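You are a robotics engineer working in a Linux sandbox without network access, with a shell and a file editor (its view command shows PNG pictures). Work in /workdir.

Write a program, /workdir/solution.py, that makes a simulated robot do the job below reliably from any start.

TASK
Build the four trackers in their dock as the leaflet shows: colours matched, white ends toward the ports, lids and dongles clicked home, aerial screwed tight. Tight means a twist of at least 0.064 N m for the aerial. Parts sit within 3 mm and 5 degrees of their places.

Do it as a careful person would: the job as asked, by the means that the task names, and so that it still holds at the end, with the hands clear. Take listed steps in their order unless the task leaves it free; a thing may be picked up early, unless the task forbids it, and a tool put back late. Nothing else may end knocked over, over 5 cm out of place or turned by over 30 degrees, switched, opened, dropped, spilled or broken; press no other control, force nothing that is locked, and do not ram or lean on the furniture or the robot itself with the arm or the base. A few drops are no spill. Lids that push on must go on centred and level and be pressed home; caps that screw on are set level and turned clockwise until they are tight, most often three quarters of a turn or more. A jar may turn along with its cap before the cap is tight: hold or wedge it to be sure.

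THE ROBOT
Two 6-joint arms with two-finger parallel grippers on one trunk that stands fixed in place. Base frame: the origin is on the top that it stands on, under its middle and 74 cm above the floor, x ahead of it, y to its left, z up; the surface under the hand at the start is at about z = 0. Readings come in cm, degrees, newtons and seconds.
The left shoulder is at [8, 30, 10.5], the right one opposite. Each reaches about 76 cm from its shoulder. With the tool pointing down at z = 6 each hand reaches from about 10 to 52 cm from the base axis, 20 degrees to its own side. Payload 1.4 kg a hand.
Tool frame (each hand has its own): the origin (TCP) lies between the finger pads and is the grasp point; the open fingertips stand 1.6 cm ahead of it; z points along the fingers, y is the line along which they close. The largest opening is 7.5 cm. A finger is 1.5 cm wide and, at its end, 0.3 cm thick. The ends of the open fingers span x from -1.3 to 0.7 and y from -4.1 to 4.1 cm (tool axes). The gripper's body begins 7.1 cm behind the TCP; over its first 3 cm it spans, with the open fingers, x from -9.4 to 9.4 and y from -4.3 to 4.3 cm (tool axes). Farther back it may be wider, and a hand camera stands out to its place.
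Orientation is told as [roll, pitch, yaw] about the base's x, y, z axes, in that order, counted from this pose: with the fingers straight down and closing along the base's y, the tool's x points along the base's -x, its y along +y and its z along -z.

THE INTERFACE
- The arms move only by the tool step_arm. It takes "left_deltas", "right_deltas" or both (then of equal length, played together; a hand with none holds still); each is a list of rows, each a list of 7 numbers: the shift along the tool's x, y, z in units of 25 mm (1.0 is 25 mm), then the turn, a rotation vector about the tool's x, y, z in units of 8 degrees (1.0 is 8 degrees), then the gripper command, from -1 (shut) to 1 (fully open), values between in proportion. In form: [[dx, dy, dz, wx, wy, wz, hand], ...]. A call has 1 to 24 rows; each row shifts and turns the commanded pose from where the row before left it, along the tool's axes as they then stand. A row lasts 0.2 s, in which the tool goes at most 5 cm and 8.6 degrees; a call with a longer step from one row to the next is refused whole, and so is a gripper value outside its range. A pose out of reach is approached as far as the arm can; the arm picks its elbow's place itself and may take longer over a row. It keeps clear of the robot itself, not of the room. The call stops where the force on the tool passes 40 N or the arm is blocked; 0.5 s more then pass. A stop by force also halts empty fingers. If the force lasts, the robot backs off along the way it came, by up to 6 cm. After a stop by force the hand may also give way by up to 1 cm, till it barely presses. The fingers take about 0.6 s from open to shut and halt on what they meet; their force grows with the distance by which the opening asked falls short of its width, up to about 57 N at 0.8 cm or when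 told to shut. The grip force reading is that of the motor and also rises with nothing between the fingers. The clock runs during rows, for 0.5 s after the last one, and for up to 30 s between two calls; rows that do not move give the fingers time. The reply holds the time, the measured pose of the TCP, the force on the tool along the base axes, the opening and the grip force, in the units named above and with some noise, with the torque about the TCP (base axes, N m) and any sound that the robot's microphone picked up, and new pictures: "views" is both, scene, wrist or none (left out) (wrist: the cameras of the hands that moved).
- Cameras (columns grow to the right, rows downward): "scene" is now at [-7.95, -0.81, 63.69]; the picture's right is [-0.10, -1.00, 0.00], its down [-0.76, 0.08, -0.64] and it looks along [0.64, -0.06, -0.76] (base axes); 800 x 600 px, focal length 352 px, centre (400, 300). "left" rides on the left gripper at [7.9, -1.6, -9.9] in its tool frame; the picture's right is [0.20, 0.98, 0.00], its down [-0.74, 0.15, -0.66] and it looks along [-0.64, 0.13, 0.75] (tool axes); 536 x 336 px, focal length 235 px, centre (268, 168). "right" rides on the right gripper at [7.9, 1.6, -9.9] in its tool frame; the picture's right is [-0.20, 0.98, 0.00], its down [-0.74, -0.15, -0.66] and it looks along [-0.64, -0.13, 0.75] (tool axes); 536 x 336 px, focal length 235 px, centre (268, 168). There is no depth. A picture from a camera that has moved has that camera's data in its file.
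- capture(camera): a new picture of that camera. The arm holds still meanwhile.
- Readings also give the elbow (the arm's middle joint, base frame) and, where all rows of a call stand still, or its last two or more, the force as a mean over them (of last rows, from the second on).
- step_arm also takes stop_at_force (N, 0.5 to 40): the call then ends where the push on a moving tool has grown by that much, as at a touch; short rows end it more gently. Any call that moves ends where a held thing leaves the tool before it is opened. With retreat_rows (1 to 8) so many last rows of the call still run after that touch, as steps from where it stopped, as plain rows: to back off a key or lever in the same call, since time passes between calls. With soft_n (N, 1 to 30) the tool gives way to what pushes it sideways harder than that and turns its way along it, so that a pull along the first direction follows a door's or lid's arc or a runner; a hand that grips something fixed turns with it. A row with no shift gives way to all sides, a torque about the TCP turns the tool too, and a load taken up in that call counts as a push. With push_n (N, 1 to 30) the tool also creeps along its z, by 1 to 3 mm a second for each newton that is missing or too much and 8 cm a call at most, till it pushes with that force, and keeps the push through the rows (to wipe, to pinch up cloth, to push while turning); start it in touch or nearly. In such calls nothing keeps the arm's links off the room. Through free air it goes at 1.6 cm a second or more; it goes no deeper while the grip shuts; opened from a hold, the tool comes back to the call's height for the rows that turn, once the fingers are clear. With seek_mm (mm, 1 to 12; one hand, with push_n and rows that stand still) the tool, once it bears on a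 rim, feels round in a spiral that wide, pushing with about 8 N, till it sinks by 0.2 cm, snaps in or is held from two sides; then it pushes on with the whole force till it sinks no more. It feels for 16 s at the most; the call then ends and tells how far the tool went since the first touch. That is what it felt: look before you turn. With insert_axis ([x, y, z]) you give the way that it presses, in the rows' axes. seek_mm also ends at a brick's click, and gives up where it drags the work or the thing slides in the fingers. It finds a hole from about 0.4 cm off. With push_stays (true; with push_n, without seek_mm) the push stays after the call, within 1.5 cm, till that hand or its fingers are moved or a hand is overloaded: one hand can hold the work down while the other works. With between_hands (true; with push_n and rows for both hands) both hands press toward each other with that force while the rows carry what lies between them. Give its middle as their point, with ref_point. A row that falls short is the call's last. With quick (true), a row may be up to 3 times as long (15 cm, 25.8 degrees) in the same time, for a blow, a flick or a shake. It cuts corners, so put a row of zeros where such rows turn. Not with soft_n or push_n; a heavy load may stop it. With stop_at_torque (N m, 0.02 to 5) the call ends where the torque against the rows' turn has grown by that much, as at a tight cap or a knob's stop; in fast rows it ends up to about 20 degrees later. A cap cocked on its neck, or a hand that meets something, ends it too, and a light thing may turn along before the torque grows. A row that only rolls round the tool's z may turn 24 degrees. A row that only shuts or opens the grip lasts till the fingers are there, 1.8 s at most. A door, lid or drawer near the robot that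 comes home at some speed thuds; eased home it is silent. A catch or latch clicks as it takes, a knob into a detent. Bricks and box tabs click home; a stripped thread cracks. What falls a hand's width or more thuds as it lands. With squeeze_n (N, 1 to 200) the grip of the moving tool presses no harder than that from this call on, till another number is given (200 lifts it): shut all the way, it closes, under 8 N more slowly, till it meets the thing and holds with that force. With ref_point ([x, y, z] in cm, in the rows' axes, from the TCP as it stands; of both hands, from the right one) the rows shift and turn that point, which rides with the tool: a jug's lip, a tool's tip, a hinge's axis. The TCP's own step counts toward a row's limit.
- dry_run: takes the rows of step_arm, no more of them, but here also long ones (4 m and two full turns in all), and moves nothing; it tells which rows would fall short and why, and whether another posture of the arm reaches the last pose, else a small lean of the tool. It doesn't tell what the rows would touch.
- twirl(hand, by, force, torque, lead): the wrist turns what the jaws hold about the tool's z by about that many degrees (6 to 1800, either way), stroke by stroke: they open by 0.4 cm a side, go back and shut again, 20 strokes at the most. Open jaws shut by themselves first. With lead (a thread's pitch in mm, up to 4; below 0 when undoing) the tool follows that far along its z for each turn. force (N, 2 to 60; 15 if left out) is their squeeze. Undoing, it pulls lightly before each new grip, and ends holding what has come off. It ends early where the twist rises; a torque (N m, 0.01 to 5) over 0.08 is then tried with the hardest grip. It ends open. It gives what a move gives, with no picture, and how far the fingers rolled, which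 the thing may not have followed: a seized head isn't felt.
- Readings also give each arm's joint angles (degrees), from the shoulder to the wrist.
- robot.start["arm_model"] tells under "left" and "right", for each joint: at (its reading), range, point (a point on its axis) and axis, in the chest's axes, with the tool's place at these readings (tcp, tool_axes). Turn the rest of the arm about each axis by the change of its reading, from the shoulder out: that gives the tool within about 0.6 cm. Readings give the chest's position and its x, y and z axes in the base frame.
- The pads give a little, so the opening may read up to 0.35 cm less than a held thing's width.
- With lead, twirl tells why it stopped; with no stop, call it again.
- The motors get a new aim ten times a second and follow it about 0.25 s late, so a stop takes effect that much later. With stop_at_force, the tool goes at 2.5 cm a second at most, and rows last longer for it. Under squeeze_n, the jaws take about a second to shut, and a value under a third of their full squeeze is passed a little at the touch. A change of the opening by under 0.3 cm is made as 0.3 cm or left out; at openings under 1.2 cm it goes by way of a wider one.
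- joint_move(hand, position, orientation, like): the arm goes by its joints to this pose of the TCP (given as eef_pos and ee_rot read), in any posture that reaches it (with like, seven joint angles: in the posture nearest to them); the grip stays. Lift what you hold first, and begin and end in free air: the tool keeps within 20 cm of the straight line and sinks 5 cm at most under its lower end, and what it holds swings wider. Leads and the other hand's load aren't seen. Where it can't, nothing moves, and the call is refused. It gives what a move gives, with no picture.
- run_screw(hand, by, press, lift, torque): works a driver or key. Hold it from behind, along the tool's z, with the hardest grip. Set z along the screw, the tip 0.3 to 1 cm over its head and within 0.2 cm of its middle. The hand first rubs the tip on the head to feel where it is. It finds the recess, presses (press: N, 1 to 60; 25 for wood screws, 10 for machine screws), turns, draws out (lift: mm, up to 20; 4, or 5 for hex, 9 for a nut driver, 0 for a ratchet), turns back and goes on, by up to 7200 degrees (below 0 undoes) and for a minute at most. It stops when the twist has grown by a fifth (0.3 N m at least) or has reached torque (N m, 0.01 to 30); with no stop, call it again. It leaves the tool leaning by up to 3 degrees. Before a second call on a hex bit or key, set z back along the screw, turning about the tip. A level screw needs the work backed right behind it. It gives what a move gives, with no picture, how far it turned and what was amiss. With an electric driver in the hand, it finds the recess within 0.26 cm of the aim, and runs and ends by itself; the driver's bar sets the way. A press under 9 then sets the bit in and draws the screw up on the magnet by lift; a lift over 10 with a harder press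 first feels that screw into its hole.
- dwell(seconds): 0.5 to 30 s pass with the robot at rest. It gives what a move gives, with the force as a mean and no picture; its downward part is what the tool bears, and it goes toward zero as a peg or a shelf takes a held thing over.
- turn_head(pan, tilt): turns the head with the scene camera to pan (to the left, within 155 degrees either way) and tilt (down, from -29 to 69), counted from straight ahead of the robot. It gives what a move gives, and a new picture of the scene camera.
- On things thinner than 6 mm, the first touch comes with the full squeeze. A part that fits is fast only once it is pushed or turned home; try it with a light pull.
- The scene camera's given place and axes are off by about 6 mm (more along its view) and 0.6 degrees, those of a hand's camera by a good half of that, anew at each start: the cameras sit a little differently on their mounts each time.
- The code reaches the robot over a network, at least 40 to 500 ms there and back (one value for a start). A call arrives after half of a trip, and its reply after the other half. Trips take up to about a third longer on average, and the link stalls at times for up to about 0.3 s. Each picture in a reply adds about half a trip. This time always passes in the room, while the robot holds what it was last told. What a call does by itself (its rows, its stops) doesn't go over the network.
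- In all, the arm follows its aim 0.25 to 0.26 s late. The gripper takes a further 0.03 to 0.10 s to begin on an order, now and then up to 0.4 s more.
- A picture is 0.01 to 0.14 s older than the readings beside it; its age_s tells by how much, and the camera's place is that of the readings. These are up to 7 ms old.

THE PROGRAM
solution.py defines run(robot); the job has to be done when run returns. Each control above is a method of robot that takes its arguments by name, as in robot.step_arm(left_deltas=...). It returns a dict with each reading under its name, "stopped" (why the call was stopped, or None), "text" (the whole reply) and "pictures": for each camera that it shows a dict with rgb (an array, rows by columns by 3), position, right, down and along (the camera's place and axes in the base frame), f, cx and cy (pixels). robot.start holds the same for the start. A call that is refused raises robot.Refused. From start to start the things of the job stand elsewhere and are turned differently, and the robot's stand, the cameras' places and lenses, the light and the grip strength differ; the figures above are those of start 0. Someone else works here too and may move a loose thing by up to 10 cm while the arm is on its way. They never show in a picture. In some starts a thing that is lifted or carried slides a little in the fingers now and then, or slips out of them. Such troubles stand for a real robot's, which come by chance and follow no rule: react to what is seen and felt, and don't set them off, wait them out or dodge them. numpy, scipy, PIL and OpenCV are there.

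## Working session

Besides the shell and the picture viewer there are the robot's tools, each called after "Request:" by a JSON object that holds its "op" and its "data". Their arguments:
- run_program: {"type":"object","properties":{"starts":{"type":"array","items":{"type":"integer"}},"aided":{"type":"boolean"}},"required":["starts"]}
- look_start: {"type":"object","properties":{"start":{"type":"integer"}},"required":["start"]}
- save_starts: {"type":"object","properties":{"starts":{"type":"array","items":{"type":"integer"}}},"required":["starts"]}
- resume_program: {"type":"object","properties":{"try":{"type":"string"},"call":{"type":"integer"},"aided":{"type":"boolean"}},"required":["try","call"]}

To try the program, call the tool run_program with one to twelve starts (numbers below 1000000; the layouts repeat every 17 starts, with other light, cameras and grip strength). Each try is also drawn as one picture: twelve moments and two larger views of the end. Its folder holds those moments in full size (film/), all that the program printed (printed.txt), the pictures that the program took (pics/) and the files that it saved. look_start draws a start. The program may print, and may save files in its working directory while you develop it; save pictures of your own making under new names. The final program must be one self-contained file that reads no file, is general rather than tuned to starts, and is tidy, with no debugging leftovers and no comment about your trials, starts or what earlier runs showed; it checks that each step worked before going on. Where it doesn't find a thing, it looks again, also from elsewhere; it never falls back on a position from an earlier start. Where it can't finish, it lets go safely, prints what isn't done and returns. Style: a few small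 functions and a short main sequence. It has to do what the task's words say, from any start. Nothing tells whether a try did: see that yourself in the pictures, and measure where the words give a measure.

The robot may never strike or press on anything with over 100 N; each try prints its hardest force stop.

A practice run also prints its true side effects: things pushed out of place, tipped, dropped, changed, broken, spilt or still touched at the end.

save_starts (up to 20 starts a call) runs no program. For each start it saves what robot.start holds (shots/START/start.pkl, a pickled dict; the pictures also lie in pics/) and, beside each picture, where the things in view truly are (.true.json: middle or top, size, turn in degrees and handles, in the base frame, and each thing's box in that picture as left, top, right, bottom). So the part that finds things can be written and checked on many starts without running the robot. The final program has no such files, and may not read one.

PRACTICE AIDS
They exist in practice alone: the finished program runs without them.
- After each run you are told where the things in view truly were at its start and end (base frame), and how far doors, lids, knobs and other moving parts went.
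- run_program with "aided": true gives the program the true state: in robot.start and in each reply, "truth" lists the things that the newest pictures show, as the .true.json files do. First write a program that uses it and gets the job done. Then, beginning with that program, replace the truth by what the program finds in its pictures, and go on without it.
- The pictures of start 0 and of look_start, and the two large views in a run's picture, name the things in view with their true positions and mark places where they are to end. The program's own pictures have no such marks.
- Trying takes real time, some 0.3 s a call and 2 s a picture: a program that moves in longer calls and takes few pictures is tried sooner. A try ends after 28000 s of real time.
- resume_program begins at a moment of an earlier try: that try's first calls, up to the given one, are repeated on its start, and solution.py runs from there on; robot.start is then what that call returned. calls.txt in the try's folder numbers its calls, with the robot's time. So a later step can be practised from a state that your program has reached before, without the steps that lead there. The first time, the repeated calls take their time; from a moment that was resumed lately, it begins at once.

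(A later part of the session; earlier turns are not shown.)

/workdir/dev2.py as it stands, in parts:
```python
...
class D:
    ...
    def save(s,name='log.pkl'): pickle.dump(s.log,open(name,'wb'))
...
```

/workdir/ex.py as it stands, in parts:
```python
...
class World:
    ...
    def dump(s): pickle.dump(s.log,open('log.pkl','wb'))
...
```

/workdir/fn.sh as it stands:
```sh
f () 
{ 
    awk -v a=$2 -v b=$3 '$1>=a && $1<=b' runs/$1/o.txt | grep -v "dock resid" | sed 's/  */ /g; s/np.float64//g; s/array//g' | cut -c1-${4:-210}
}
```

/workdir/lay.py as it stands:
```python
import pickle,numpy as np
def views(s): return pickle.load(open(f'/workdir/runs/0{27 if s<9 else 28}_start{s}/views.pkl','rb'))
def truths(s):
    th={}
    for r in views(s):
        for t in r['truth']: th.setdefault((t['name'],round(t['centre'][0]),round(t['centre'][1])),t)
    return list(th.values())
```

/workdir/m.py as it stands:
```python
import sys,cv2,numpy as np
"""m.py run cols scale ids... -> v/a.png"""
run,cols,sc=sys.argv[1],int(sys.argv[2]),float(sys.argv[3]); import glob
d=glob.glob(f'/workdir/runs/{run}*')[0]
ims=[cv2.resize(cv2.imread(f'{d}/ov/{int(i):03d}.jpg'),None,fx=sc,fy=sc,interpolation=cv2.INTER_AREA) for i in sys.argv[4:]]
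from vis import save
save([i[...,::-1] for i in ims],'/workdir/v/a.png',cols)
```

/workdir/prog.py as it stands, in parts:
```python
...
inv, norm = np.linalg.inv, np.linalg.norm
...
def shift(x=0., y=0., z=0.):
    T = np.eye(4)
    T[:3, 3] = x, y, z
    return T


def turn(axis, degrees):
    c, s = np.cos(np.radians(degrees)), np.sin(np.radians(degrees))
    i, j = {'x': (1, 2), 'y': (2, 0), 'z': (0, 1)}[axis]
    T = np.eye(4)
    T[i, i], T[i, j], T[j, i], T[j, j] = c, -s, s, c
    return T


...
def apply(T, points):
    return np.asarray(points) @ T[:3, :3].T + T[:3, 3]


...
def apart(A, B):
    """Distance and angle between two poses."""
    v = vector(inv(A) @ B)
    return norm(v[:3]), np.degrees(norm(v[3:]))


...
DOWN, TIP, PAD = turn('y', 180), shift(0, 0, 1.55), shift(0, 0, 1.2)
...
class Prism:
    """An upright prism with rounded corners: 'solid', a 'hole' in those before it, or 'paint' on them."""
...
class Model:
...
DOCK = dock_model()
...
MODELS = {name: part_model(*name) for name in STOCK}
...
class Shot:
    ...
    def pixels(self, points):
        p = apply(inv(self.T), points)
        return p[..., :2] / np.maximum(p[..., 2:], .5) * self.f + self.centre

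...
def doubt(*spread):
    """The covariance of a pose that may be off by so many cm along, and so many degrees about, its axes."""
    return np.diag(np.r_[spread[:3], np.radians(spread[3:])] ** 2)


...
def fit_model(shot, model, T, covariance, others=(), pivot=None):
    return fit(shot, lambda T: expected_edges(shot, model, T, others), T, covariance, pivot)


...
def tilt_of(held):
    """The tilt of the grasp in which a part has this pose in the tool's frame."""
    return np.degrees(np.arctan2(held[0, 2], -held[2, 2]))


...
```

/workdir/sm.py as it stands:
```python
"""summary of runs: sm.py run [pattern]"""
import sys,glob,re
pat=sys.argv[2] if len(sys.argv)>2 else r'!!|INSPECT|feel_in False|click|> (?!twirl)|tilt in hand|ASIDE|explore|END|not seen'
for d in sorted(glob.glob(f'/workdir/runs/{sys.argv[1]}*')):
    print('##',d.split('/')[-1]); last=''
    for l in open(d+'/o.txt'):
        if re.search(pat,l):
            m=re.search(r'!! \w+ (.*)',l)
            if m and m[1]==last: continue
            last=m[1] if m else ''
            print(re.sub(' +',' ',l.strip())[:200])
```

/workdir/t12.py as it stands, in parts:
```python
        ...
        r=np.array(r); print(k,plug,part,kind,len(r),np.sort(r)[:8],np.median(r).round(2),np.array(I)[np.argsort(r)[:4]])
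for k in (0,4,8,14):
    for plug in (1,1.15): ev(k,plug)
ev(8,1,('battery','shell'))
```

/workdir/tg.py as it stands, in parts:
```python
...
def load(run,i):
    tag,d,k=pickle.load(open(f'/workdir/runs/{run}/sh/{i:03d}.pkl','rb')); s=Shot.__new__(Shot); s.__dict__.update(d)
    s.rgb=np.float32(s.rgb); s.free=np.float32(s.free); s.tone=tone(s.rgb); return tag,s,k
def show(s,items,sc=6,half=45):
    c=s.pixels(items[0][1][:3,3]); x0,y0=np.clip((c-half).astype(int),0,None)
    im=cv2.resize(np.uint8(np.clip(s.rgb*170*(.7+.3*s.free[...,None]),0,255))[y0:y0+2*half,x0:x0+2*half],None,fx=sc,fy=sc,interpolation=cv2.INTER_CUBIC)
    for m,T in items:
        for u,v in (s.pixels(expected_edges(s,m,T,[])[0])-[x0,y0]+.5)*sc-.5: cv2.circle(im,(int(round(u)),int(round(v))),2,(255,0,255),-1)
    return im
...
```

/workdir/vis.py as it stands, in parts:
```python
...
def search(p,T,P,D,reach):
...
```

```bash
cd /workdir; . ./fn.sh; f 046_start225 325 340 200 | head -70; python3 m.py 046_start225 4 0.42 3 4 104 105 106 107 108 109 111 113 119 120
```

```text
 326 933 touch True 6
 327 934 gauge 0.62 mm [-0.2, -16.6, 14.0] deg [-101.7, 0.0, 0.0] true-est in dock [-1.2, 5.1, 0.1] tilt 12/12 im100 held [ 0.15 -0.02 2.7 ] tilt 11
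 329 938 sight 0.64 mm [0.0, 0.3, -0.1] deg [0.2, -0.0, -0.0] true-est in dock [-0.5, 4.1, -0.5] tilt 23/1 im101 
 330 940 sight 0.55 mm [-0.1, -0.1, 0.0] deg [-0.0, 0.1, 0.0] true-est in dock [-0.4, 4.8, -0.6] tilt 23/1 im102 
 331 942 sight 0.55 mm [0.0, 0.0, -0.0] deg [0.0, -0.0, -0.0] true-est in dock [-0.8, 4.7, -0.3] tilt 23/0 im103 
 333 954 feel_in False mm [-0.9, -0.9, 8.4] deg [-0.6, 0.1, 0.1]
 334 954 gauge 0.64 mm [-0.0, -0.2, -0.4] deg [0.0, 0.0, -0.1] true-est in dock [-0.7, 4.9, -0.0] tilt 24/0 im104 held [ 0.15 -0.03 2.75] tilt 11
 336 957 sight 0.56 mm [0.0, 0.1, -0.0] deg [0.1, -0.0, -0.0] true-est in dock [-0.5, 4.9, 0.2] tilt 24/0 im105 
 337 960 sight 0.55 mm [-0.0, -0.0, 0.0] deg [-0.0, 0.0, 0.0] true-est in dock [-0.8, 4.9, -0.2] tilt 24/0 im106 
 338 962 sight 0.50 mm [-0.0, -0.0, 0.0] deg [-0.0, 0.0, -0.0] true-est in dock [-1.1, 4.3, -0.5] tilt 24/0 im107 
 340 973 feel_in True mm [1.0, 1.6, 7.8] deg [0.1, -1.1, -0.1]
```

View /workdir/v/a.png

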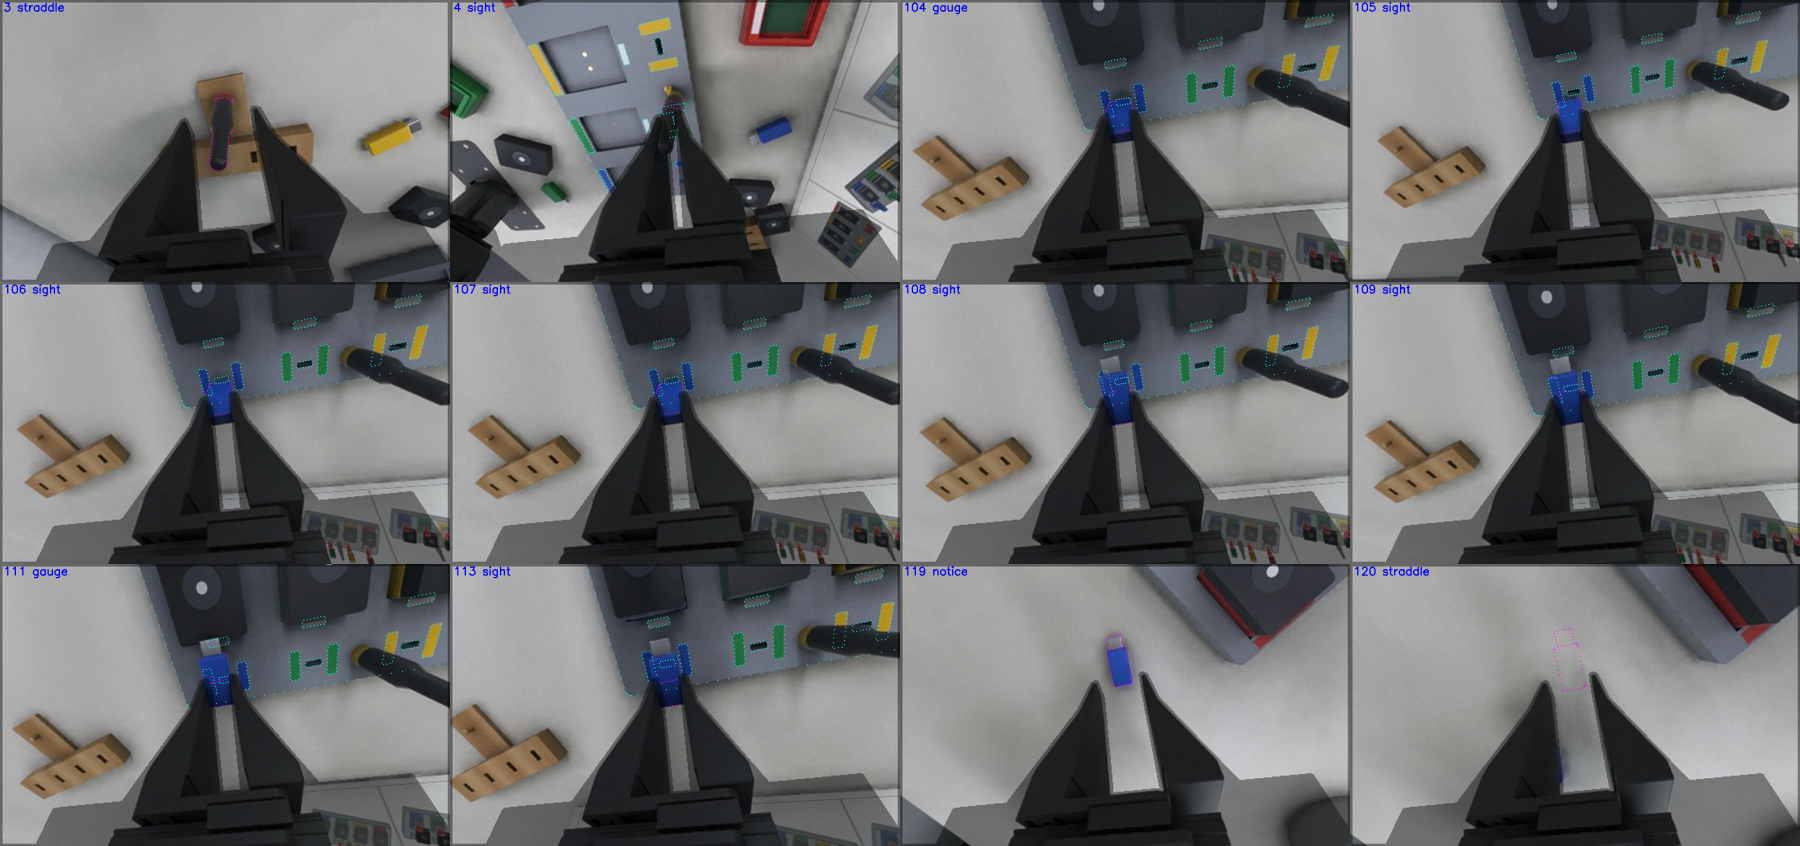

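```bash
cd /workdir; for r in runs/04[0-6]*; do grep -A4 -H "touch True" $r/o.txt | grep -v "dock resid" | grep -E " (gauge|sight) " | sed 's/  */ /g; s/runs.//; s/.o.txt-//; s/_start/ /; s/mm \[.*\] deg \[[^]]*\]//; s/true-est in dock//' | awk '/gauge/{printf "\n%s",$0; n=0} /sight/{ if(n++==0){ sub(/.*sight/,""); printf " || %s",$0}}' ; done | cut -c1-170
```

```text
040 215 352 1021 gauge 0.58   [1.2, -1.4, -0.0] tilt 4/5 im109 held [ 0.37 -0.03 2.62] tilt 4 ||  0.91   [-0.2, 1.5, 0.1] tilt 1/0 im110 
040 215 395 1115 gauge 0.48   [0.5, 1.3, 0.0] tilt 7/7 im120 held [-0.25 -0.01 2.88] tilt -7 ||  0.75   [0.7, 0.5, -0.1] tilt 1/1 im121 
040 215 453 1244 gauge 0.70   [-0.0, 1.3, 0.1] tilt 10/10 im139 held [-0.27 -0.01 2.86] tilt -10 ||  1.00   [-0.2, 1.4, -0.2] tilt 1/1 im140 
040 215 486 1309 gauge 0.50   [0.8, -1.3, -0.1] tilt 3/3 im146 held [ 0.16 -0.02 2.95] tilt 3 ||  0.82   [0.8, -1.5, 0.3] tilt 0/1 im147 
044 224 451 1301 gauge 0.63   [-1.1, -0.3, -0.0] tilt 5/5 im112 held [0.69 0.02 2.13] tilt 6 ||  0.87   [-0.1, 0.9, 0.0] tilt 1/0 im113 
044 226 307 899 gauge 0.75   [-0.6, 0.9, -0.1] tilt 1/1 im80 held [ 0.33 -0.02 3.28] tilt 2 ||  0.80   [-1.0, 1.0, -0.0] tilt 1/0 im81 
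044 226 339 962 gauge 0.58   [-0.6, 1.4, 0.0] tilt 4/7 im86 held [0.68 0.01 2.9 ] tilt -9 ||  0.69   [-0.5, 2.4, -0.8] tilt 3/3 im87 
044 226 463 1299 gauge 0.81  im117 held [0.51 0.03 2.86] tilt -4 ||  1.00   [-0.3, 0.8, 0.0] tilt 2/1 im118 
044 226 511 1392 gauge 0.66   [0.4, 1.3, -0.1] tilt 3/3 im125 held [0. 0.03 3.03] tilt -11 ||  0.96   [-0.1, 1.8, 0.3] tilt 1/1 im126 
044 236 341 1178 gauge 1.00   [-0.0, -1.3, -0.1] tilt 4/4 im105 held [-0.11 0.01 2.88] tilt 12 ||  1.00   [-0.2, 0.3, 0.4] tilt 1/1 im106 
044 236 394 1318 gauge 0.93   [0.2, -0.0, 0.1] tilt 10/11 im117 held [0.11 0.02 2.66] tilt 11
044 236 513 1699 gauge 0.86   [0.2, -1.0, -0.1] tilt 7/8 im153 held [0.49 0.02 2.7 ] tilt 0 ||  1.00   [-0.5, -0.3, -0.7] tilt 2/1 im154 
044 236 547 1774 gauge 0.80  im159 held [ 0.19 -0.01 2.74] tilt 9 ||  1.00  im160 
046 223 331 959 gauge 1.00   [-2.4, -1.9, -0.2] tilt 3/5 im99 held [ 0.6 -0.03 2.99] tilt -22 ||  0.92   [0.3, 2.5, -0.1] tilt 1/1 im100 
046 223 375 1050 gauge 0.81   [0.7, 2.8, 0.0] tilt 3/6 im108 held [ 0.94 -0.03 2.51] tilt -10 ||  0.84   [-0.0, 2.6, -1.0] tilt 2/0 im109 
046 223 418 1140 gauge 0.97   [1.3, 2.6, -0.0] tilt 4/5 im119 held [ 0.62 -0.03 2.75] tilt -4 ||  1.00   [-0.7, 2.2, -0.0] tilt 1/0 im120 
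046 223 455 1207 gauge 0.96   [-1.6, 1.7, -0.0] tilt 4/5 im126 held [ 0.47 -0.02 2.56] tilt -2 ||  1.00   [-0.5, 1.0, 0.1] tilt 1/0 im127 
046 224 342 983 gauge 0.67   [-0.6, -1.1, 0.0] tilt 6/6 im100 held [0.67 0.01 2.16] tilt 6 ||  1.00   [0.8, 0.4, -0.0] tilt 1/1 im101 
046 224 411 1161 gauge 0.40 LOW   [1.1, 17.9, -7.0] tilt 7/66 im115 held [ 1.39 -0. 1.96] tilt -66
046 224 451 1260 gauge 0.71   [0.1, -0.8, 0.1] tilt 7/7 im121 held [0.49 0.01 2.62] tilt 8 ||  1.00   [1.1, 0.7, -0.8] tilt 0/0 im122 
046 224 487 1333 gauge 0.56   [0.0, -0.4, -0.2] tilt 0/5 im128 held [-0.56 -0.03 2.92] tilt 5 ||  1.00   [0.9, 1.1, -0.4] tilt 5/5 im129 
046 224 521 1401 gauge 0.62   [-0.7, -0.5, -0.0] tilt 4/5 im135 held [0.45 0.01 2.54] tilt 5 ||  0.88   [0.0, -0.1, -0.8] tilt 0/1 im136 
046 225 327 934 gauge 0.62   [-1.2, 5.1, 0.1] tilt 12/12 im100 held [ 0.15 -0.02 2.7 ] tilt 11 ||  0.64   [-0.5, 4.1, -0.5] tilt 23/1 im101 
046 225 422 1188 gauge 0.65   [0.7, 0.7, 0.0] tilt 8/8 im126 held [-0.19 0.01 3.13] tilt -8 ||  0.87   [0.2, 2.4, 0.1] tilt 0/0 im127 
046 225 480 1321 gauge 0.64   [0.3, 2.4, -0.1] tilt 3/4 im143 held [0.37 0. 2.85] tilt 4 ||  0.69   [-0.4, 1.5, -1.0] tilt 0/1 im144 
046 225 512 1384 gauge 0.65   [-0.8, 1.2, -0.0] tilt 6/5 im150 held [-0.16 0.01 3.16] tilt -5 ||  0.83   [-0.5, 1.6, 0.4] tilt 2/2 im151 
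046 225 565 1511 gauge 0.65   [-0.8, 1.4, -0.1] tilt 1/0 im165 held [0.32 0.02 2.92] tilt -16 ||  0.75   [0.3, 1.8, -0.2] tilt 2/1 im166 
046 234 281 815 gauge 0.89   [-0.5, -0.9, -0.1] tilt 1/1 im86 held [-0.12 0.02 3.12] tilt -2 ||  0.82   [-0.2, -1.4, -0.6] tilt 1/2 im87 
046 234 394 1107 gauge 0.88   [-0.9, 1.0, -0.1] tilt 9/10 im126 held [0.09 0.01 2.85] tilt 10 ||  0.90   [-0.4, -0.7, -1.2] tilt 1/1 im127 
046 234 483 1332 gauge 1.00   [-0.7, -0.7, -0.3] tilt 2/3 im156 held [-0.2 -0.01 3.11] tilt 18
046 234 531 1458 gauge 0.65   [0.2, -0.7, -0.1] tilt 1/1 im164 held [-0.03 0. 3.11] tilt -10 ||  0.68   [-0.4, -1.2, 0.7] tilt 1/1 im165 
046 234 733 1957 gauge 0.71   [-0.1, -1.4, -0.2] tilt 7/7 im231 held [-0.11 0.01 2.9 ] tilt -8
046 234 851 2195 gauge 1.00   [-1.1, -0.5, -0.2] tilt 1/1 im272 held [-0.53 0. 2.65] tilt 24
046 234 971 2456 gauge 1.00   [0.5, -0.6, -0.1] tilt 0/0 im313 held [-1.09 0.03 3.14] tilt 16grep: runs/041_start4/o.txt: No such file or directory
grep: runs/042_start4/o.txt: No such file or directory
```

```bash
cd /workdir; export OMP_NUM_THREADS=1; cat > dh.py <<'E'
"""data set of dongles in the hand, with the true pose in the tool frame"""
from tg import *
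import glob,re
def truepose(k,held=None):
    name=k['name']; D=k['dock']; td=[t for t in k['truth'] if 'dock' in t['name']]; tr=[t for t in k['truth'] if name[0] in t['name'] and 'holder' not in t['name'] and name[1] in t['name']]
    if not td or not tr: return
    TD=shift(*td[0]['centre'][:2],2.5)@turn('z',td[0]['yaw']); c=apply(inv(k['tool'])@D@inv(TD),tr[0]['centre']); H=k['held']; out=[]
    A=np.arange(-130,130,.5); Ts=[turn('y',tilt_of(H)-a)@H for a in A]; tl=np.array([np.degrees(np.arccos((inv(D)@k['tool']@T)[2,2].clip(-1,1))) for T in Ts]); m=tl.argmin()
    for part in (slice(0,m+1),slice(m,None)):
        T=Ts[part][abs(tl[part]-tr[0]['tilt']).argmin()].copy(); T[:3,3]=c*[1,0,1]+[0,H[1,3],0]; out.append(T)
    return out
if __name__=='__main__':
    out=[]
    for d in sorted(glob.glob('runs/04[0-9]*/o.txt')):
        run=d.split('/')[1]
        for l in open(d):
            m=re.search(r' (gauge|sight) \d.* im(\d+)',l)
            if not m: continue
            try: tag,s,k=load(run,int(m[2]))
            except Exception: continue
            if k['name'][0]!='dongle' or 'tool' not in k: continue
            c=truepose(k)
            if not c: continue
            mod=MODELS[k['name']]; oth=[(DOCK,k['dock'])]+[(MODELS[n],k['dock']@T) for n,T in k['fitted']]
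            fits=[fit_model(s,mod,k['tool']@T,doubt(.12,.05,.12,.5,1,.5),oth,k['tool']@shift(*T[:3,3])) for T in c]
            sc=[f[1]-2*apart(f[0],k['tool']@T)[0]-.5*norm(apply(inv(T),PAD[:3,3])[:2]) *0 for f,T in zip(fits,c)]; j=int(np.argmax(sc))
            u,v=s.pixels(apply(k['tool'],[0,0,2])).astype(int); a,b=max(0,u-70),max(0,v-70)
            s.centre=s.centre-[a,b]; s.rgb,s.free,s.tone=(x[b:v+70,a:u+70].copy() for x in (s.rgb,s.free,s.tone)); del k['truth']
            out.append((run,int(m[2]),tag,s,k,inv(k['tool'])@fits[j][0],fits[j][1],sc[j]-sc[1-j]))
    pickle.dump(out,open('v/dh.pkl','wb')); print(len(out),sum(o[2]=='gauge' for o in out))
E
python3 dh.py; cat > t14.py <<'E'
from tg import *
D=pickle.load(open('v/dh.pkl','rb')); ims=[]
for i,(run,n,tag,s,k,H,a,mg) in enumerate(D):
    if tag=='gauge' and len(k['guesses'])>5 and run>'044':
        im=show(s,[(MODELS[k['name']],k['tool']@H)],3,36); im=cv2.resize(im,(216,216)); cv2.putText(im,'%d t%.0f a%.2f'%(i,tilt_of(H),a),(3,14),0,.5,(255,255,0),1); ims.append(im)
save(ims[:32],'v/a.png',8)
E
python3 t14.py
```

```text
350 84
```

View /workdir/v/a.png

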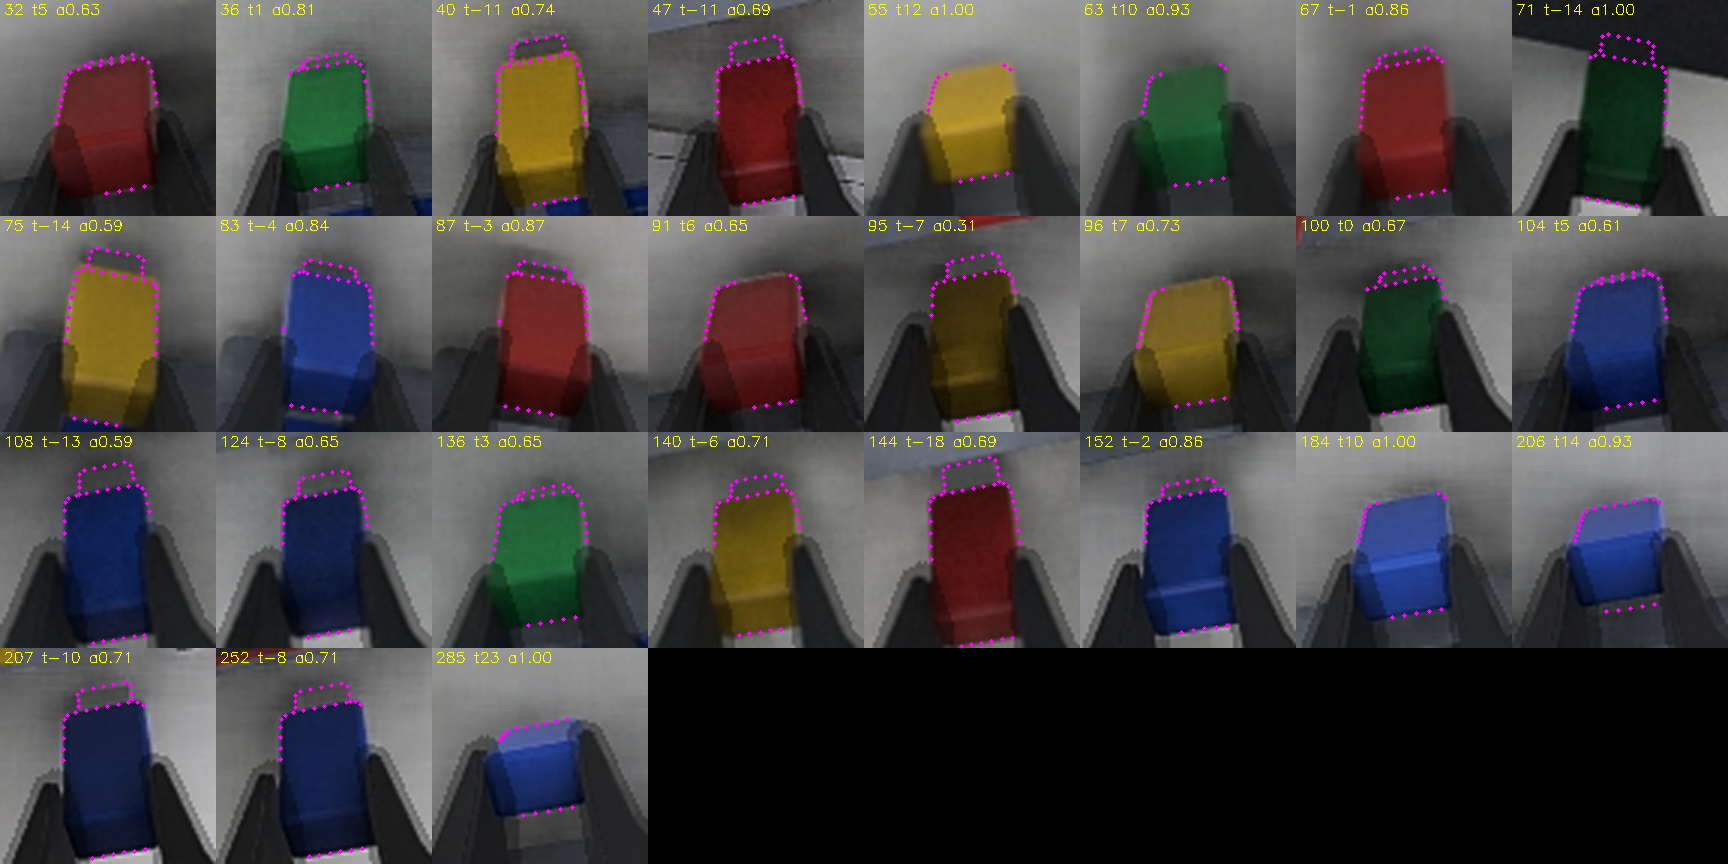

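```bash
cd /workdir; export OMP_NUM_THREADS=1; sed -i 's/^for k in (0,4,8,14):/for k in (8,):/; s/for plug in (1,1.15)/for plug in (1,1.2,1.3)/; /^ev(8,1/d' t12.py; python3 t12.py; cat > t15.py <<'E'
from tg import *
D=pickle.load(open('v/dh.pkl','rb'))
def variant(name,v):
    m=MODELS[name]
    if v=='full': return m
    if v=='body': return Model(m.half,*m.prisms[:2])
    return Model(m.half,*m.prisms[:2],Prism('solid',(v,v*1.01,v*1.04),(0,0),(.59,.21),-2.2,-1.1))
def foot(H): return apply(H,[0,0,-2.2])
for v in ('full','body',.8):
    R=[]
    for i,(run,n,tag,s,k,H,a,mg) in enumerate(D):
        if tag=='gauge' and len(k['guesses'])>5 and len(k['guesses'][0])==4:
            m=variant(k['name'],v); oth=[(DOCK,k['dock'])]+[(MODELS[n],k['dock']@T) for n,T in k['fitted']]
            F=[(*fit_model(s,m,T,sp,oth,pv)[:2],h) for T,sp,pv,h in k['guesses']]
            T,ag,_=max(F,key=lambda f:f[1]-f[2]); E=inv(k['tool'])@T
            R.append((i,tilt_of(E)-tilt_of(H),10*norm(foot(E)-foot(H)),ag))
    R=np.array(R); print(v,len(R),'tilt err',np.sort(abs(R[:,1]))[::-1][:8].round(),'med',np.median(abs(R[:,1])).round(1),'foot',np.sort(R[:,2])[::-1][:8].round(1),np.median(R[:,2]).round(1),'agreed',np.sort(R[:,3])[:6],R[np.argsort(-R[:,2])[:4],0])
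E
python3 t15.py
```

```text
8 1 dongle head 132 [0.03 0.12 0.16 0.18 0.22 0.24 0.29 0.42] 1.44 [217 272 302 410]
8 1 dongle start 32 [1.24 1.27 1.34 1.56 1.56 1.59 1.9  2.04] 3.19 [509 551 496 495]
8 1 dongle near 106 [-0.25 -0.2  -0.1  -0.07  0.37  0.5   0.83  0.99] 4.66 [632 829 699 838]
8 1.2 dongle head 132 [-0.07 -0.04  0.04  0.08  0.09  0.17  0.27  0.38] 1.39 [272 217 302 410]
8 1.2 dongle start 32 [1.38 1.4  1.59 1.61 1.73 1.74 2.   2.01] 3.26 [555 516 509 551]
8 1.2 dongle near 106 [-0.45 -0.39 -0.05 -0.04  0.26  0.6   0.79  0.92] 4.66 [829 632 838 699]
8 1.3 dongle head 132 [-0.16 -0.08 -0.01  0.02  0.03  0.14  0.26  0.36] 1.35 [272 217 302 260]
8 1.3 dongle start 32 [1.26 1.29 1.74 1.77 1.78 1.92 2.02 2.02] 3.35 [555 516 509 551]
8 1.3 dongle near 106 [-0.6  -0.41 -0.05 -0.01  0.11  0.46  0.65  0.79] 4.7 [829 632 838 699]
full 31 tilt err [32. 24.  8.  6.  4.  3.  2.  1.] med 0.4 foot [7.8 5.9 5.5 3.7 1.5 1.2 1.2 1. ] 0.8 agreed [0.44 0.48 0.5  0.59 0.61 0.62] [ 95. 108.  71.   0.]
body 31 tilt err [8. 4. 4. 3. 2. 1. 1. 1.] med 0.5 foot [5.5 1.8 1.5 1.1 1.1 1.  1.  1. ] 0.7 agreed [0.67 0.68 0.7  0.75 0.75 0.76] [ 71.  83.  40. 136.]
0.8 31 tilt err [23.  8.  4.  4.  2.  1.  1.  1.] med 0.4 foot [5.5 5.5 1.8 1.4 1.3 1.1 1.  1. ] 0.7 agreed [0.57 0.67 0.74 0.74 0.75 0.75] [95. 71. 83. 40.]
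```

```bash
cd /workdir; ls runs/046_start225; sed -n '357,372p' runs/046_start225/calls.txt | cut -c1-420; python3 -c "
import pickle
r=pickle.load(open('shots/0/start.pkl','rb'))
print([j['range'] for j in r['arm_model']['right']['joints']] if 'joints' in r['arm_model']['right'] else r['arm_model']['right'])"
```

```text
calls.txt
ck
film
film.png
o.txt
ov
pics
printed.txt
sh
solution.py
357 1013.1 s step_arm
358 1017.5 s step_arm
359 1018.3 s joint_move
360 1019.1 s step_arm
361 1020.4 s step_arm
362 1021.4 s step_arm
363 1022.2 s joint_move
364 1023.2 s step_arm
365 1024.0 s joint_move
366 1025.0 s step_arm
367 1025.8 s joint_move
368 1026.8 s step_arm
369 1027.6 s joint_move
370 1029.0 s step_arm
371 1034.1 s step_arm
372 1036.7 s step_arm
{'at': [0.38, 26.18, 0.0, 73.42, 82.1, 89.68, 0.64], 'range': [[-148.0, 173.0], [-88.0, 118.0], [0.0, 0.0], [2.0, 175.0], [-88.0, 88.0], [2.0, 178.0], [-118.0, 118.0]], 'point': [[6.0, -30.0, -4.09], [8.0, -29.98, 0.0], [8.0, -29.98, 0.0], [19.65, -29.91, 23.7], [44.8, -29.74, 25.53], [48.53, -29.72, 18.01], [44.48, -29.73, 14.6]], 'axis': [[0.0, 0.0, 1.0], [-0.0066, 1.0, 0.0], [0.0, 0.0, 0.0], [-0.0066, 1.0, 0.0], [-0.0066, 1.0, 0.0], [-0.9995, -0.0066, 0.0296], [-0.0296, 0.0053, -0.9995]], 'slides': [False, False, False, False, False, False, False], 'tcp': [39.69, -29.64, 1.64], 'tool_axes': [[-0.9996, 0.0046, 0.0296], [0.0048, 1.0, 0.0052], [-0.0296, 0.0053, -0.9995]]}
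```

```bash
cd /workdir; python3 sm.py 046_start234 'plan|feel_in|click|> |!!|gauge|INSPECT' | awk '$1>=255' | sed "s/hand out of reach, approached as far as the arm can//; s/the arm would meet the robot's//; s/true-est in dock//; s/('dongle', 'blue')//; s/step_arm None//" | cut -c1-150 | head -120
```

```text
255 774 click True 1 mm [1.1, 0.8, 0.5] deg [-0.4, 0.6, 0.0]
258 777 INSPECT ('lid', None) ok agreed 0.99 mm [0.7, 0.8, -0.7] deg [0.2, -0.0, -0.1] TRUE off [1.0, 0.0, -0.0] yaw 0 tilt 0 im83
258 777 plan 1.3s right  [ 21.4 -26.6 0.6] q0.94 yaw 270 tilt -66 0 cost 10.5 [-10.5 4.4]
281 815 gauge 0.89 mm [0.2, -16.6, 11.4] deg [-63.6, 0.0, -0.0]  [-0.5, -0.9, -0.1] tilt 1/1 im86 held [-0.12 0.02 3.12] tilt -2
287 837 feel_in False mm [-0.5, -0.5, 10.5] deg [-0.2, 0.4, -0.0]
288 838 gauge 1.00 mm [-0.4, -0.4, -2.0] deg [8.2, -0.5, -0.0]  [0.2, -0.5, 0.9] tilt 3/8 im90 held [-0.09 -0.01 3.18] tilt -10
294 857 feel_in True mm [1.0, 0.1, -0.2] deg [0.4, -0.5, 0.4]
297 860 INSPECT  ok agreed 1.00 mm [-0.1, 0.8, -0.4] deg [0.3, 0.4, -0.2] TRUE off [0.0, 0.0, -0.0] yaw 0 tilt 0 im94
297 860 plan 0.2s right  [ 28.3 -19. 3.8] q1.00 yaw 450 tilt 16 16 cost 14.8 [10.5 4.4]
311 891 >  ["right : row 7 (row 7:  body; short by 0.3 cm and 0.0 degrees)"] {'right': [1.2, 11.5, 18.4]}
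313 898 feel_in False mm [1.2, -2.1, 8.2] deg [-0.4, 1.1, 0.4]
314 898 gauge 0.36 LOW mm [-0.0, -0.0, -0.0] deg [0.0, -0.0, -0.0]  [0.3, -4.1, 1.9] tilt 13/1 im100 held [-0.37 -0.01 2.85] tilt 17
320 918 feel_in True mm [0.2, 2.6, 7.8] deg [0.6, 0.6, 0.2]
325 925 click False 4 mm [2.8, 1.2, 8.7] deg [0.3, 0.1, 0.8]
331 944 feel_in False mm [2.8, 1.5, 7.6] deg [-0.0, 0.0, 0.6]
332 945 gauge 0.57 mm [-0.0, -0.2, 0.8] deg [0.5, -0.0, 0.0]  [0.3, -4.5, 1.0] tilt 13/0 im107 held [-0.39 -0.01 2.74] tilt 17
338 964 feel_in False mm [3.7, 1.7, 8.3] deg [0.3, -0.1, 0.6]
339 964 gauge 0.38 LOW mm [-0.0, -0.0, 0.0] deg [-0.0, 0.0, -0.0]  [-0.5, -4.0, 1.0] tilt 13/0 im111 held [-0.39 -0.01 2.74] tilt 17
345 983 feel_in False mm [2.9, 2.9, 8.1] deg [0.4, 0.1, 0.8]
346 984 gauge 0.40 LOW mm [-0.0, -0.0, 0.0] deg [-0.0, 0.0, -0.0]  [-0.4, -4.1, 1.0] tilt 13/0 im115 held [-0.39 -0.01 2.74] tilt 17
352 1003 feel_in False mm [1.0, 0.5, 8.1] deg [0.2, 0.2, 0.2]
353 1004 gauge 0.86 mm [0.0, 9.7, -0.5] deg [-15.6, 0.0, 0.1]  [-0.1, 6.2, 1.5] tilt 13/16 im119 held [-1.33 -0.01 2.5 ] tilt 2
356 1009 >  ["right : row 5 (row 5:  body; short by 0.3 cm and 0.0 degrees)"] {'right': [-1.9, 4.5, 2.8]}
357 1010 !! install the right arm stopped: out of reach
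375 1066 plan 1.3s right  [27.4 -0.5 0.6] q0.81 yaw 270 tilt 66 0 cost 11.2 [-3.5 4.4]
394 1107 gauge 0.88 mm [0.1, 16.1, 11.2] deg [55.7, -0.4, -0.1]  [-0.9, 1.0, -0.1] tilt 9/10 im126 held [0.09 0.01 2.85] tilt 10
400 1132 feel_in False mm [-3.3, 0.2, 9.9] deg [0.3, 0.9, 0.3]
401 1132 gauge 1.00 mm [-0.0, -0.5, -1.3] deg [0.5, -0.1, 0.1]  [-0.2, -0.7, 0.6] tilt 2/1 im130 held [ 0.03 -0.01 2.97] tilt 10
407 1152 feel_in True mm [0.3, -1.0, 0.1] deg [-0.1, -0.7, 0.2]
410 1156 INSPECT  ok agreed 0.87 mm [0.0, 0.3, 0.1] deg [-0.0, 0.4, 0.3] TRUE off [0.0, 0.0, -0.0] yaw -179 tilt 0 im134
410 1156 plan 0.2s right  [ 21.4 -19.1 3.8] q1.00 yaw 450 tilt 16 16 cost 33.2 [10.5 4.4]
421 1189 >  ["right : row 7 (row 7:  body; short by 0.3 cm and 0.0 degrees)"] {'right': [0.7, 3.1, 5.0]}
423 1195 feel_in False mm [-0.1, -0.2, 9.3] deg [0.3, 0.7, 0.4]
424 1196 gauge 0.77 mm [-0.0, 2.9, -0.5] deg [7.2, 0.0, 0.1]  [-0.4, 0.7, 0.8] tilt 8/8 im140 held [-0.54 0.01 2.55] tilt 24
429 1208 >  ["right : row 12 (row 12:  body; short by 0.4 cm and 1.0 degrees)"] {'right': [-0.4, 4.3, 4.1]
431 1210 >  ["right : row 1 (row 1:  body; short by 1.4 cm and 3.0 degrees)"] {'right': [0.4, 1.8, 1.3]}
432 1210 feel_in False mm [0.7, 8.9, 11.7] deg [16.5, -9.6, 1.4]
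433 1211 gauge 0.30 LOW mm [0.0, 0.0, 0.0] deg [-0.0, -0.0, -0.0]  [0.0, 0.1, 0.5] tilt 19/19 im144 held [-0.55 0.01 2.55] tilt 24
438 1222 >  ["right : row 6 (row 6:  body; short by 0.3 cm and 0.0 degrees)"] {'right': [-0.7, 3.8, 17.4]}
440 1223 >  ["right : row 1 (row 1:  body; short by 0.4 cm and 0.0 degrees)"] {'right': [-0.6, 3.5, 17.5]}
441 1224 feel_in False mm [0.7, -1.2, 29.6] deg [14.4, -9.8, 1.4]
442 1225 gauge 0.00 LOW mm [0.0, 0.0, 0.0] deg [-0.0, 0.0, 0.0]  [-0.1, 0.0, 1.0] tilt 17/17 im148 held [-0.55 0.01 2.55] tilt 24
446 1233 >  ["right : row 6 (row 6:  body; short by 0.3 cm and 0.0 degrees)"] {'right': [1.4, 5.8, 15.1]}
447 1234 !! install the right arm stopped: out of reach
464 1292 plan 1.4s right  [25.9 0.6 0.6] q0.89 yaw 90 tilt 66 16 cost 12.8 [-10.5 4.4]
483 1332 gauge 1.00 mm [0.1, -14.1, 8.5] deg [-48.1, -0.3, 0.2]  [-0.7, -0.7, -0.3] tilt 2/3 im156 held [-0.2 -0.01 3.11] tilt 18
485 1336 > step_arm stopped in row 6 (right hand): the held thing left the tool; the commanded pose is now the measured one ['stopped in row 6 (right 
486 1337 !! install it has slipped from the fingers
501 1392 plan 2.9s right  [ 21. -26. 0.6] q0.92 yaw 270 tilt 8 8 cost 14.2 ASIDE [27. 0.] up [0. 1. 0.]->[0. 1. 0.]
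511 1421 plan 2.0s right  [27. 0. 0.6] q1.00 yaw 270 tilt -66 -8 cost 12.3 [-3.5 4.4]
531 1458 gauge 0.65 mm [0.0, -16.3, 9.9] deg [-55.9, -0.2, 0.2]  [0.2, -0.7, -0.1] tilt 1/1 im164 held [-0.03 0. 3.11] tilt -10
537 1480 feel_in False mm [0.3, -0.3, 9.0] deg [-0.4, 0.1, -0.3]
538 1480 gauge 0.96 mm [-0.0, -0.1, -0.5] deg [1.1, -0.1, 0.0]  [0.1, -0.2, 1.0] tilt 2/1 im168 held [-0.04 -0. 3.14] tilt -13
544 1500 feel_in True mm [0.7, 1.1, 0.8] deg [0.3, -0.2, -0.1]
547 1504 INSPECT  ok agreed 0.93 mm [0.1, 1.0, -0.2] deg [1.2, 0.4, 0.2] TRUE off [0.0, 0.0, -0.0] yaw -179 tilt 0 im172
547 1504 plan 0.2s right  [ 21.4 -19. 3.8] q1.00 yaw 180 tilt 24 24 cost 37.7 [10.5 4.4]
556 1529 >  ["right : row 7 (row 7:  body; short by 0.3 cm and 0.0 degrees)"] {'right': [-8.0, 0.3, 16.6]}
557 1530 !! install the right arm stopped: out of reach
576 1595 plan 0.2s right  [29.1 0.1 2.2] q0.87 yaw 180 tilt 31 31 cost 47.5 [10.5 4.4]
588 1631 >  ["right : row 19 (row 19:  body; short by 0.3 cm and 3.0 degrees)"] {'right': [-3.4, 1.7, 11.9
589 1632 feel_in False mm [3.9, 6.5, 10.0] deg [-6.9, 3.1, 1.1]
590 1633 gauge 0.00 LOW mm [-0.0, 0.0, 0.0] deg [0.0, 0.0, -0.0]  [0.4, 0.5, 0.7] tilt 8/8 im186 held [-0.53 -0. 2.57] tilt 31
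594 1640 >  ["right : row 6 (row 6:  body; short by 0.3 cm and 0.0 degrees)"] {'right': [-7.4, -0.6, 13.4]
595 1641 !! install the right arm stopped: out of reach
614 1708 plan 0.8s left  [26.9 -0. 2.2] q0.98 yaw 180 tilt 0 0 cost 44.8 ASIDE [24.5 0. ] up [-0. -0. 1.]->[0. 0. 1.]
628 1737 plan 0.1s right  [24.5 0. 2.2] q1.00 yaw 270 tilt 16 16 cost 47.7 [10.5 4.4]
639 1766 >  ["right : row 8 (row 8:  body; short by 0.3 cm and 0.0 degrees)"] {'right': [-0.2, 3.7, 6.7]}
641 1772 feel_in False mm [-1.3, -4.5, 9.0] deg [-1.0, -0.0, -0.2]
642 1772 gauge 1.00 mm [0.1, -0.2, -0.3] deg [-0.1, -0.0, -0.0]  [-0.7, 0.5, 1.0] tilt 1/1 im200 held [-0.38 0.02 2.79] tilt 17
648 1792 feel_in False mm [-0.1, -5.9, 9.0] deg [-1.0, -0.6, -0.0]
649 1792 gauge 1.00 mm [-0.0, -0.1, -0.0] deg [-0.1, 0.0, 0.0]  [-0.5, 0.3, 0.9] tilt 2/1 im204 held [-0.38 0.01 2.79] tilt 17
654 1803 >  ["right : row 7 (row 7:  body; short by 0.4 cm and 0.0 degrees)"] {'right': [1.4, 10.6, 17.1]}
656 1805 > step_arm stopped in row 4 (right hand): the force on the tool passed its limit at 40 N (the readings are from after the stop); the commande
657 1806 > joint_move None ['stops so far: 1, the hardest at 40 N'] {}
657 1806 feel_in False mm [-3.2, -8.4, 11.4] deg [13.0, -8.5, 0.6]
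658 1807 >  ['stops so far: 1, the hardest at 40 N'] {'right': [0.0, 0.7, -0.7]}
658 1807 gauge 0.88 mm [0.1, -1.7, 0.8] deg [-5.3, 0.1, -0.2]  [-0.6, 0.8, 1.3] tilt 12/11 im208 held [-0.52 0.02 2.67] tilt 22
659 1808 >  ['stops so far: 1, the hardest at 40 N'] {'right': [-0.2, 0.0, -0.6]}
660 1810 >  ['stops so far: 1, the hardest at 40 N'] {'right': [0.1, 0.4, -0.3]}
661 1812 >  ['stops so far: 1, the hardest at 40 N'] {'right': [0.6, 6.5, 13.0]}
662 1814 >  ['stops so far: 1, the hardest at 40 N'] {'right': [0.4, 7.2, 19.6]}
663 1817 >  ["right : row 6 (row 6:  body; short by 0.3 cm and 0.0 degrees)", 'stops so far: 1, the hardes
664 1818 > joint_move None ['stops so far: 1, the hardest at 40 N'] {}
665 1819 >  ["right : row 2 (row 2:  body; short by 1.9 cm and 1.0 degrees)", 'stops so far: 1, the hardes
666 1819 > joint_move None ['stops so far: 1, the hardest at 40 N'] {}
666 1819 feel_in False mm [0.5, -0.4, 29.4] deg [-15.3, 9.5, 1.0]
667 1820 >  ['stops so far: 1, the hardest at 40 N'] {'right': [-0.5, 0.6, 6.3]}
667 1820 gauge 0.00 LOW mm [0.0, 0.0, 0.0] deg [0.0, -0.0, -0.0]  [-0.7, 0.4, 1.4] tilt 18/18 im212 held [-0.52 0.02 2.67] tilt 22
668 1822 >  ['stops so far: 1, the hardest at 40 N'] {'right': [-0.1, 0.3, 2.7]}
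669 1823 >  ['stops so far: 1, the hardest at 40 N'] {'right': [-0.1, 0.6, -0.7]}
670 1826 >  ['stops so far: 1, the hardest at 40 N'] {'right': [-0.4, 6.9, 20.8]}
671 1828 >  ['stops so far: 1, the hardest at 40 N'] {'right': [1.5, 6.6, 16.7]}
672 1830 >  ["right : row 6 (row 6:  body; short by 0.3 cm and 0.0 degrees)", 'stops so far: 1, the hardes
673 1831 > joint_move None ['stops so far: 1, the hardest at 40 N'] {}
674 1832 >  ["right : row 1 (row 1:  body; short by 0.5 cm and 1.0 degrees)", 'stops so far: 1, the hardes
675 1833 > joint_move None ['stops so far: 1, the hardest at 40 N'] {}
675 1833 feel_in False mm [-9.7, 10.8, 29.6] deg [-11.9, 12.1, 2.2]
676 1834 >  ['stops so far: 1, the hardest at 40 N'] {'right': [-0.6, 1.5, 4.9]}
676 1834 gauge 0.00 LOW mm [-0.0, -0.0, 0.0] deg [-0.0, -0.0, -0.0]  [-0.3, -1.4, 2.4] tilt 22/17 im216 held [-0.52 0.01 2.67] tilt 22
677 1835 >  ['stops so far: 1, the hardest at 40 N'] {'right': [0.2, 1.1, 1.9]}
678 1837 >  ['stops so far: 1, the hardest at 40 N'] {'right': [0.6, 0.7, -0.1]}
679 1839 >  ['stops so far: 1, the hardest at 40 N'] {'right': [1.5, 2.6, 8.0]}
680 1842 >  ['stops so far: 1, the hardest at 40 N'] {'right': [3.3, 3.7, 12.2]}
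681 1844 >  ["right : row 7 (row 7:  body; short by 0.3 cm and 0.0 degrees)", 'stops so far: 1, the hardes
682 1845 > joint_move None ['stops so far: 1, the hardest at 40 N'] {}
683 1846 >  ["right : row 2 (row 2:  body; short by 2.0 cm and 3.0 degrees)", 'stops so far: 1, the hardes
684 1847 > joint_move None ['stops so far: 1, the hardest at 40 N'] {}
684 1847 feel_in False mm [-9.0, 9.0, 29.3] deg [-13.0, 11.6, 2.4]
685 1848 >  ['stops so far: 1, the hardest at 40 N'] {'right': [0.3, 0.7, 5.5]}
685 1848 gauge 0.00 LOW mm [-0.0, -0.0, 0.0] deg [-0.0, -0.0, -0.0]  [-0.1, -1.5, 1.6] tilt 23/17 im220 held [-0.52 0.01 2.67] tilt 22
686 1849 >  ['stops so far: 1, the hardest at 40 N'] {'right': [-0.3, 0.5, 2.8]}
687 1850 >  ['stops so far: 1, the hardest at 40 N'] {'right': [0.1, -0.5, -1.6]}
688 1853 >  ['stops so far: 1, the hardest at 40 N'] {'right': [0.4, 3.8, 8.6]}
689 1856 >  ['stops so far: 1, the hardest at 40 N'] {'right': [1.9, 5.1, 14.4]}
690 1858 >  ["right : row 6 (row 6:  body; short by 0.3 cm and 0.0 degrees)", 'stops so far: 1, the hardes
691 1859 > joint_move None ['stops so far: 1, the hardest at 40 N'] {}
692 1860 >  ["right : row 2 (row 2:  body; short by 1.7 cm and 1.0 degrees)", 'stops so far: 1, the hardes
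693 1861 > joint_move None ['stops so far: 1, the hardest at 40 N'] {}
693 1861 feel_in False mm [-2.8, 4.8, 28.5] deg [-13.9, 10.2, 1.5]
694 1861 >  ['stops so far: 1, the hardest at 40 N'] {'right': [0.0, 0.0, 6.1]}Exception ignored on flushing sys.stdout:
BrokenPipeError: [Errno 32] Broken pipe
```

```bash
cd /workdir; export OMP_NUM_THREADS=1; cat tp1.py | head -50; cat fake.py | head -40; ls runs/046_start234/ck runs/046_start234/film
```

```text
import sys,time
from fake import *
class FArm(Arm):
    def __init__(s,cell,name):
        s.cell,s.name,s.side,s.balls=cell,name,SIDE[name],hand_balls(name); s.command,s.opening,s.held=PARK.copy(),7.5,None; s.refused=[]; s.assume(np.zeros(18))
    def reading(s): return s.command
def blocks_of(W,L,things):
    return np.array(STAND+[block(W@shift(z=-1.25),[14.46,6.485,1.25]),block(L@BOARD@shift(0,15.3,-3),[21,15.3,3]),block(L@shift(0,31),[150,10,90])]+[b for t in things for b in t.blocks()])
def ok(arm,tool,blocks,op,high=5):
    qs=[arm.solve(shift(z=z)@tool) for z in(0,.7,2.5,high)]
    sl=min(map(slack,qs))
    if sl<3: return None
    if arm.clearance(qs[0],blocks,op)<-.02: return None
    c=min(arm.clearance(q,blocks,op) for q in qs[1:])
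    return (sl,c) if c>.15 else None
arms=[FArm(None,n) for n in SIDE]
if __name__=='__main__':
  for s in range(17):
    W,L,out=layout(s)
    th=[Thing(('aerial',None),W@shift(0,4.4,4.25))]+[Thing(('lid',None),W@shift(x,-2.2,1.8)) for x in BAYS.values()]+[Thing(('shell','red'),W@shift(x,-2.2,.43)) for x in BAYS.values()]
    B=blocks_of(W,L,th); line=[]
    for c,x in BAYS.items():
        r={}
        for a in arms:
            for yaw in(90,270):
                for t in range(-25,26,5):
                    tool=W@shift(x,4.4,1.3+.6+1.25)@turn('z',yaw)@DOWN@turn('y',t)@inv(TIP)
                    k=ok(a,tool,B,2.1,4)
                    if k: r.setdefault((a.name[0],yaw),[]).append(t)
        big=[(k,[t for t in v if abs(t)>=55]) for k,v in r.items()]
        camup=[k[0]+str(k[1]) for k,v in big if any(t<0 for t in v)]; camdn=[k[0]+str(k[1]) for k,v in big if any(t>0 for t in v)]
        line.append(c[0]+' '+' '.join('%s%d[%d,%d]'%(k[0],k[1]//180,min(v),max(v)) for k,v in r.items() if min(map(abs,v))<=25))
    print(s,round(yaw_of(W)),' | '.join(line))
  print((DOWN@turn('y',30)@MOUNT['left'])[:3,3])
"""offline layouts for the planner"""
import pickle,os
from prog import *
from lay import *
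from tv2 import tname
import tv2
def layout(s):
    f=f'/workdir/v/lay{s}.pkl'
    if not os.path.exists(f):
        from tv1 import shot_of
        keep=tv2.run(s); th=truths(s); out=[]
        for t in th:
            n=tname(t)
            if n:
                T=shift(*t['centre'])@turn('z',t['yaw'])
                if n[0]=='dongle': T=T@(turn('x',90) if t['centre'][2]<.8 else turn('x',90)@turn('z',90))
                out.append((n,T))
        for k in keep:
            if k.quality>.6 and sum(n==k.name for n,_ in out)<STOCK[k.name] and all(norm(T[:2,3]-k.T[:2,3])>3.5 or n!=k.name for n,T in out): out.append((k.name,k.T))
        d=[t for t in th if 'dock' in t['name']][0]; W=shift(*d['centre'][:2],2.5)@turn('z',d['yaw'])
        l=[t for t in th if t['name']=='leaflet']
        if l: L=shift(*l[0]['centre'][:2])@turn('z',l[0]['yaw'])@shift(0,-9.65)
        else: L=max([find_leaflet(shot_of(views(s)[i])) for i in(4,5,6)],key=lambda x:x[1])[0]
        pickle.dump((W,L,out),open(f,'wb'))
    return pickle.load(open(f,'rb'))
if __name__=='__main__':
    for s in range(17):
        W,L,out=layout(s); print(s,len(out),W[:2,3],round(yaw_of(W)),L[:2,3].round(),round(yaw_of(L)))
runs/046_start234/ck:
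100.pkl
116.pkl
130.pkl
146.pkl
160.pkl
176.pkl
207.pkl
223.pkl
239.pkl
258.pkl
27.pkl
375.pkl
464.pkl
49.pkl
501.pkl
575.pkl
613.pkl
69.pkl
713.pkl
831.pkl
85.pkl
951.pkl

runs/046_start234/film:
00_0s.png
01_138s.png
02_813s.png
03_1288s.png
04_1575s.png
05_1688s.png
06_1890s.png
07_2020s.png
08_2152s.png
09_2407s.png
10_2414s.png
11_2628s.png
```

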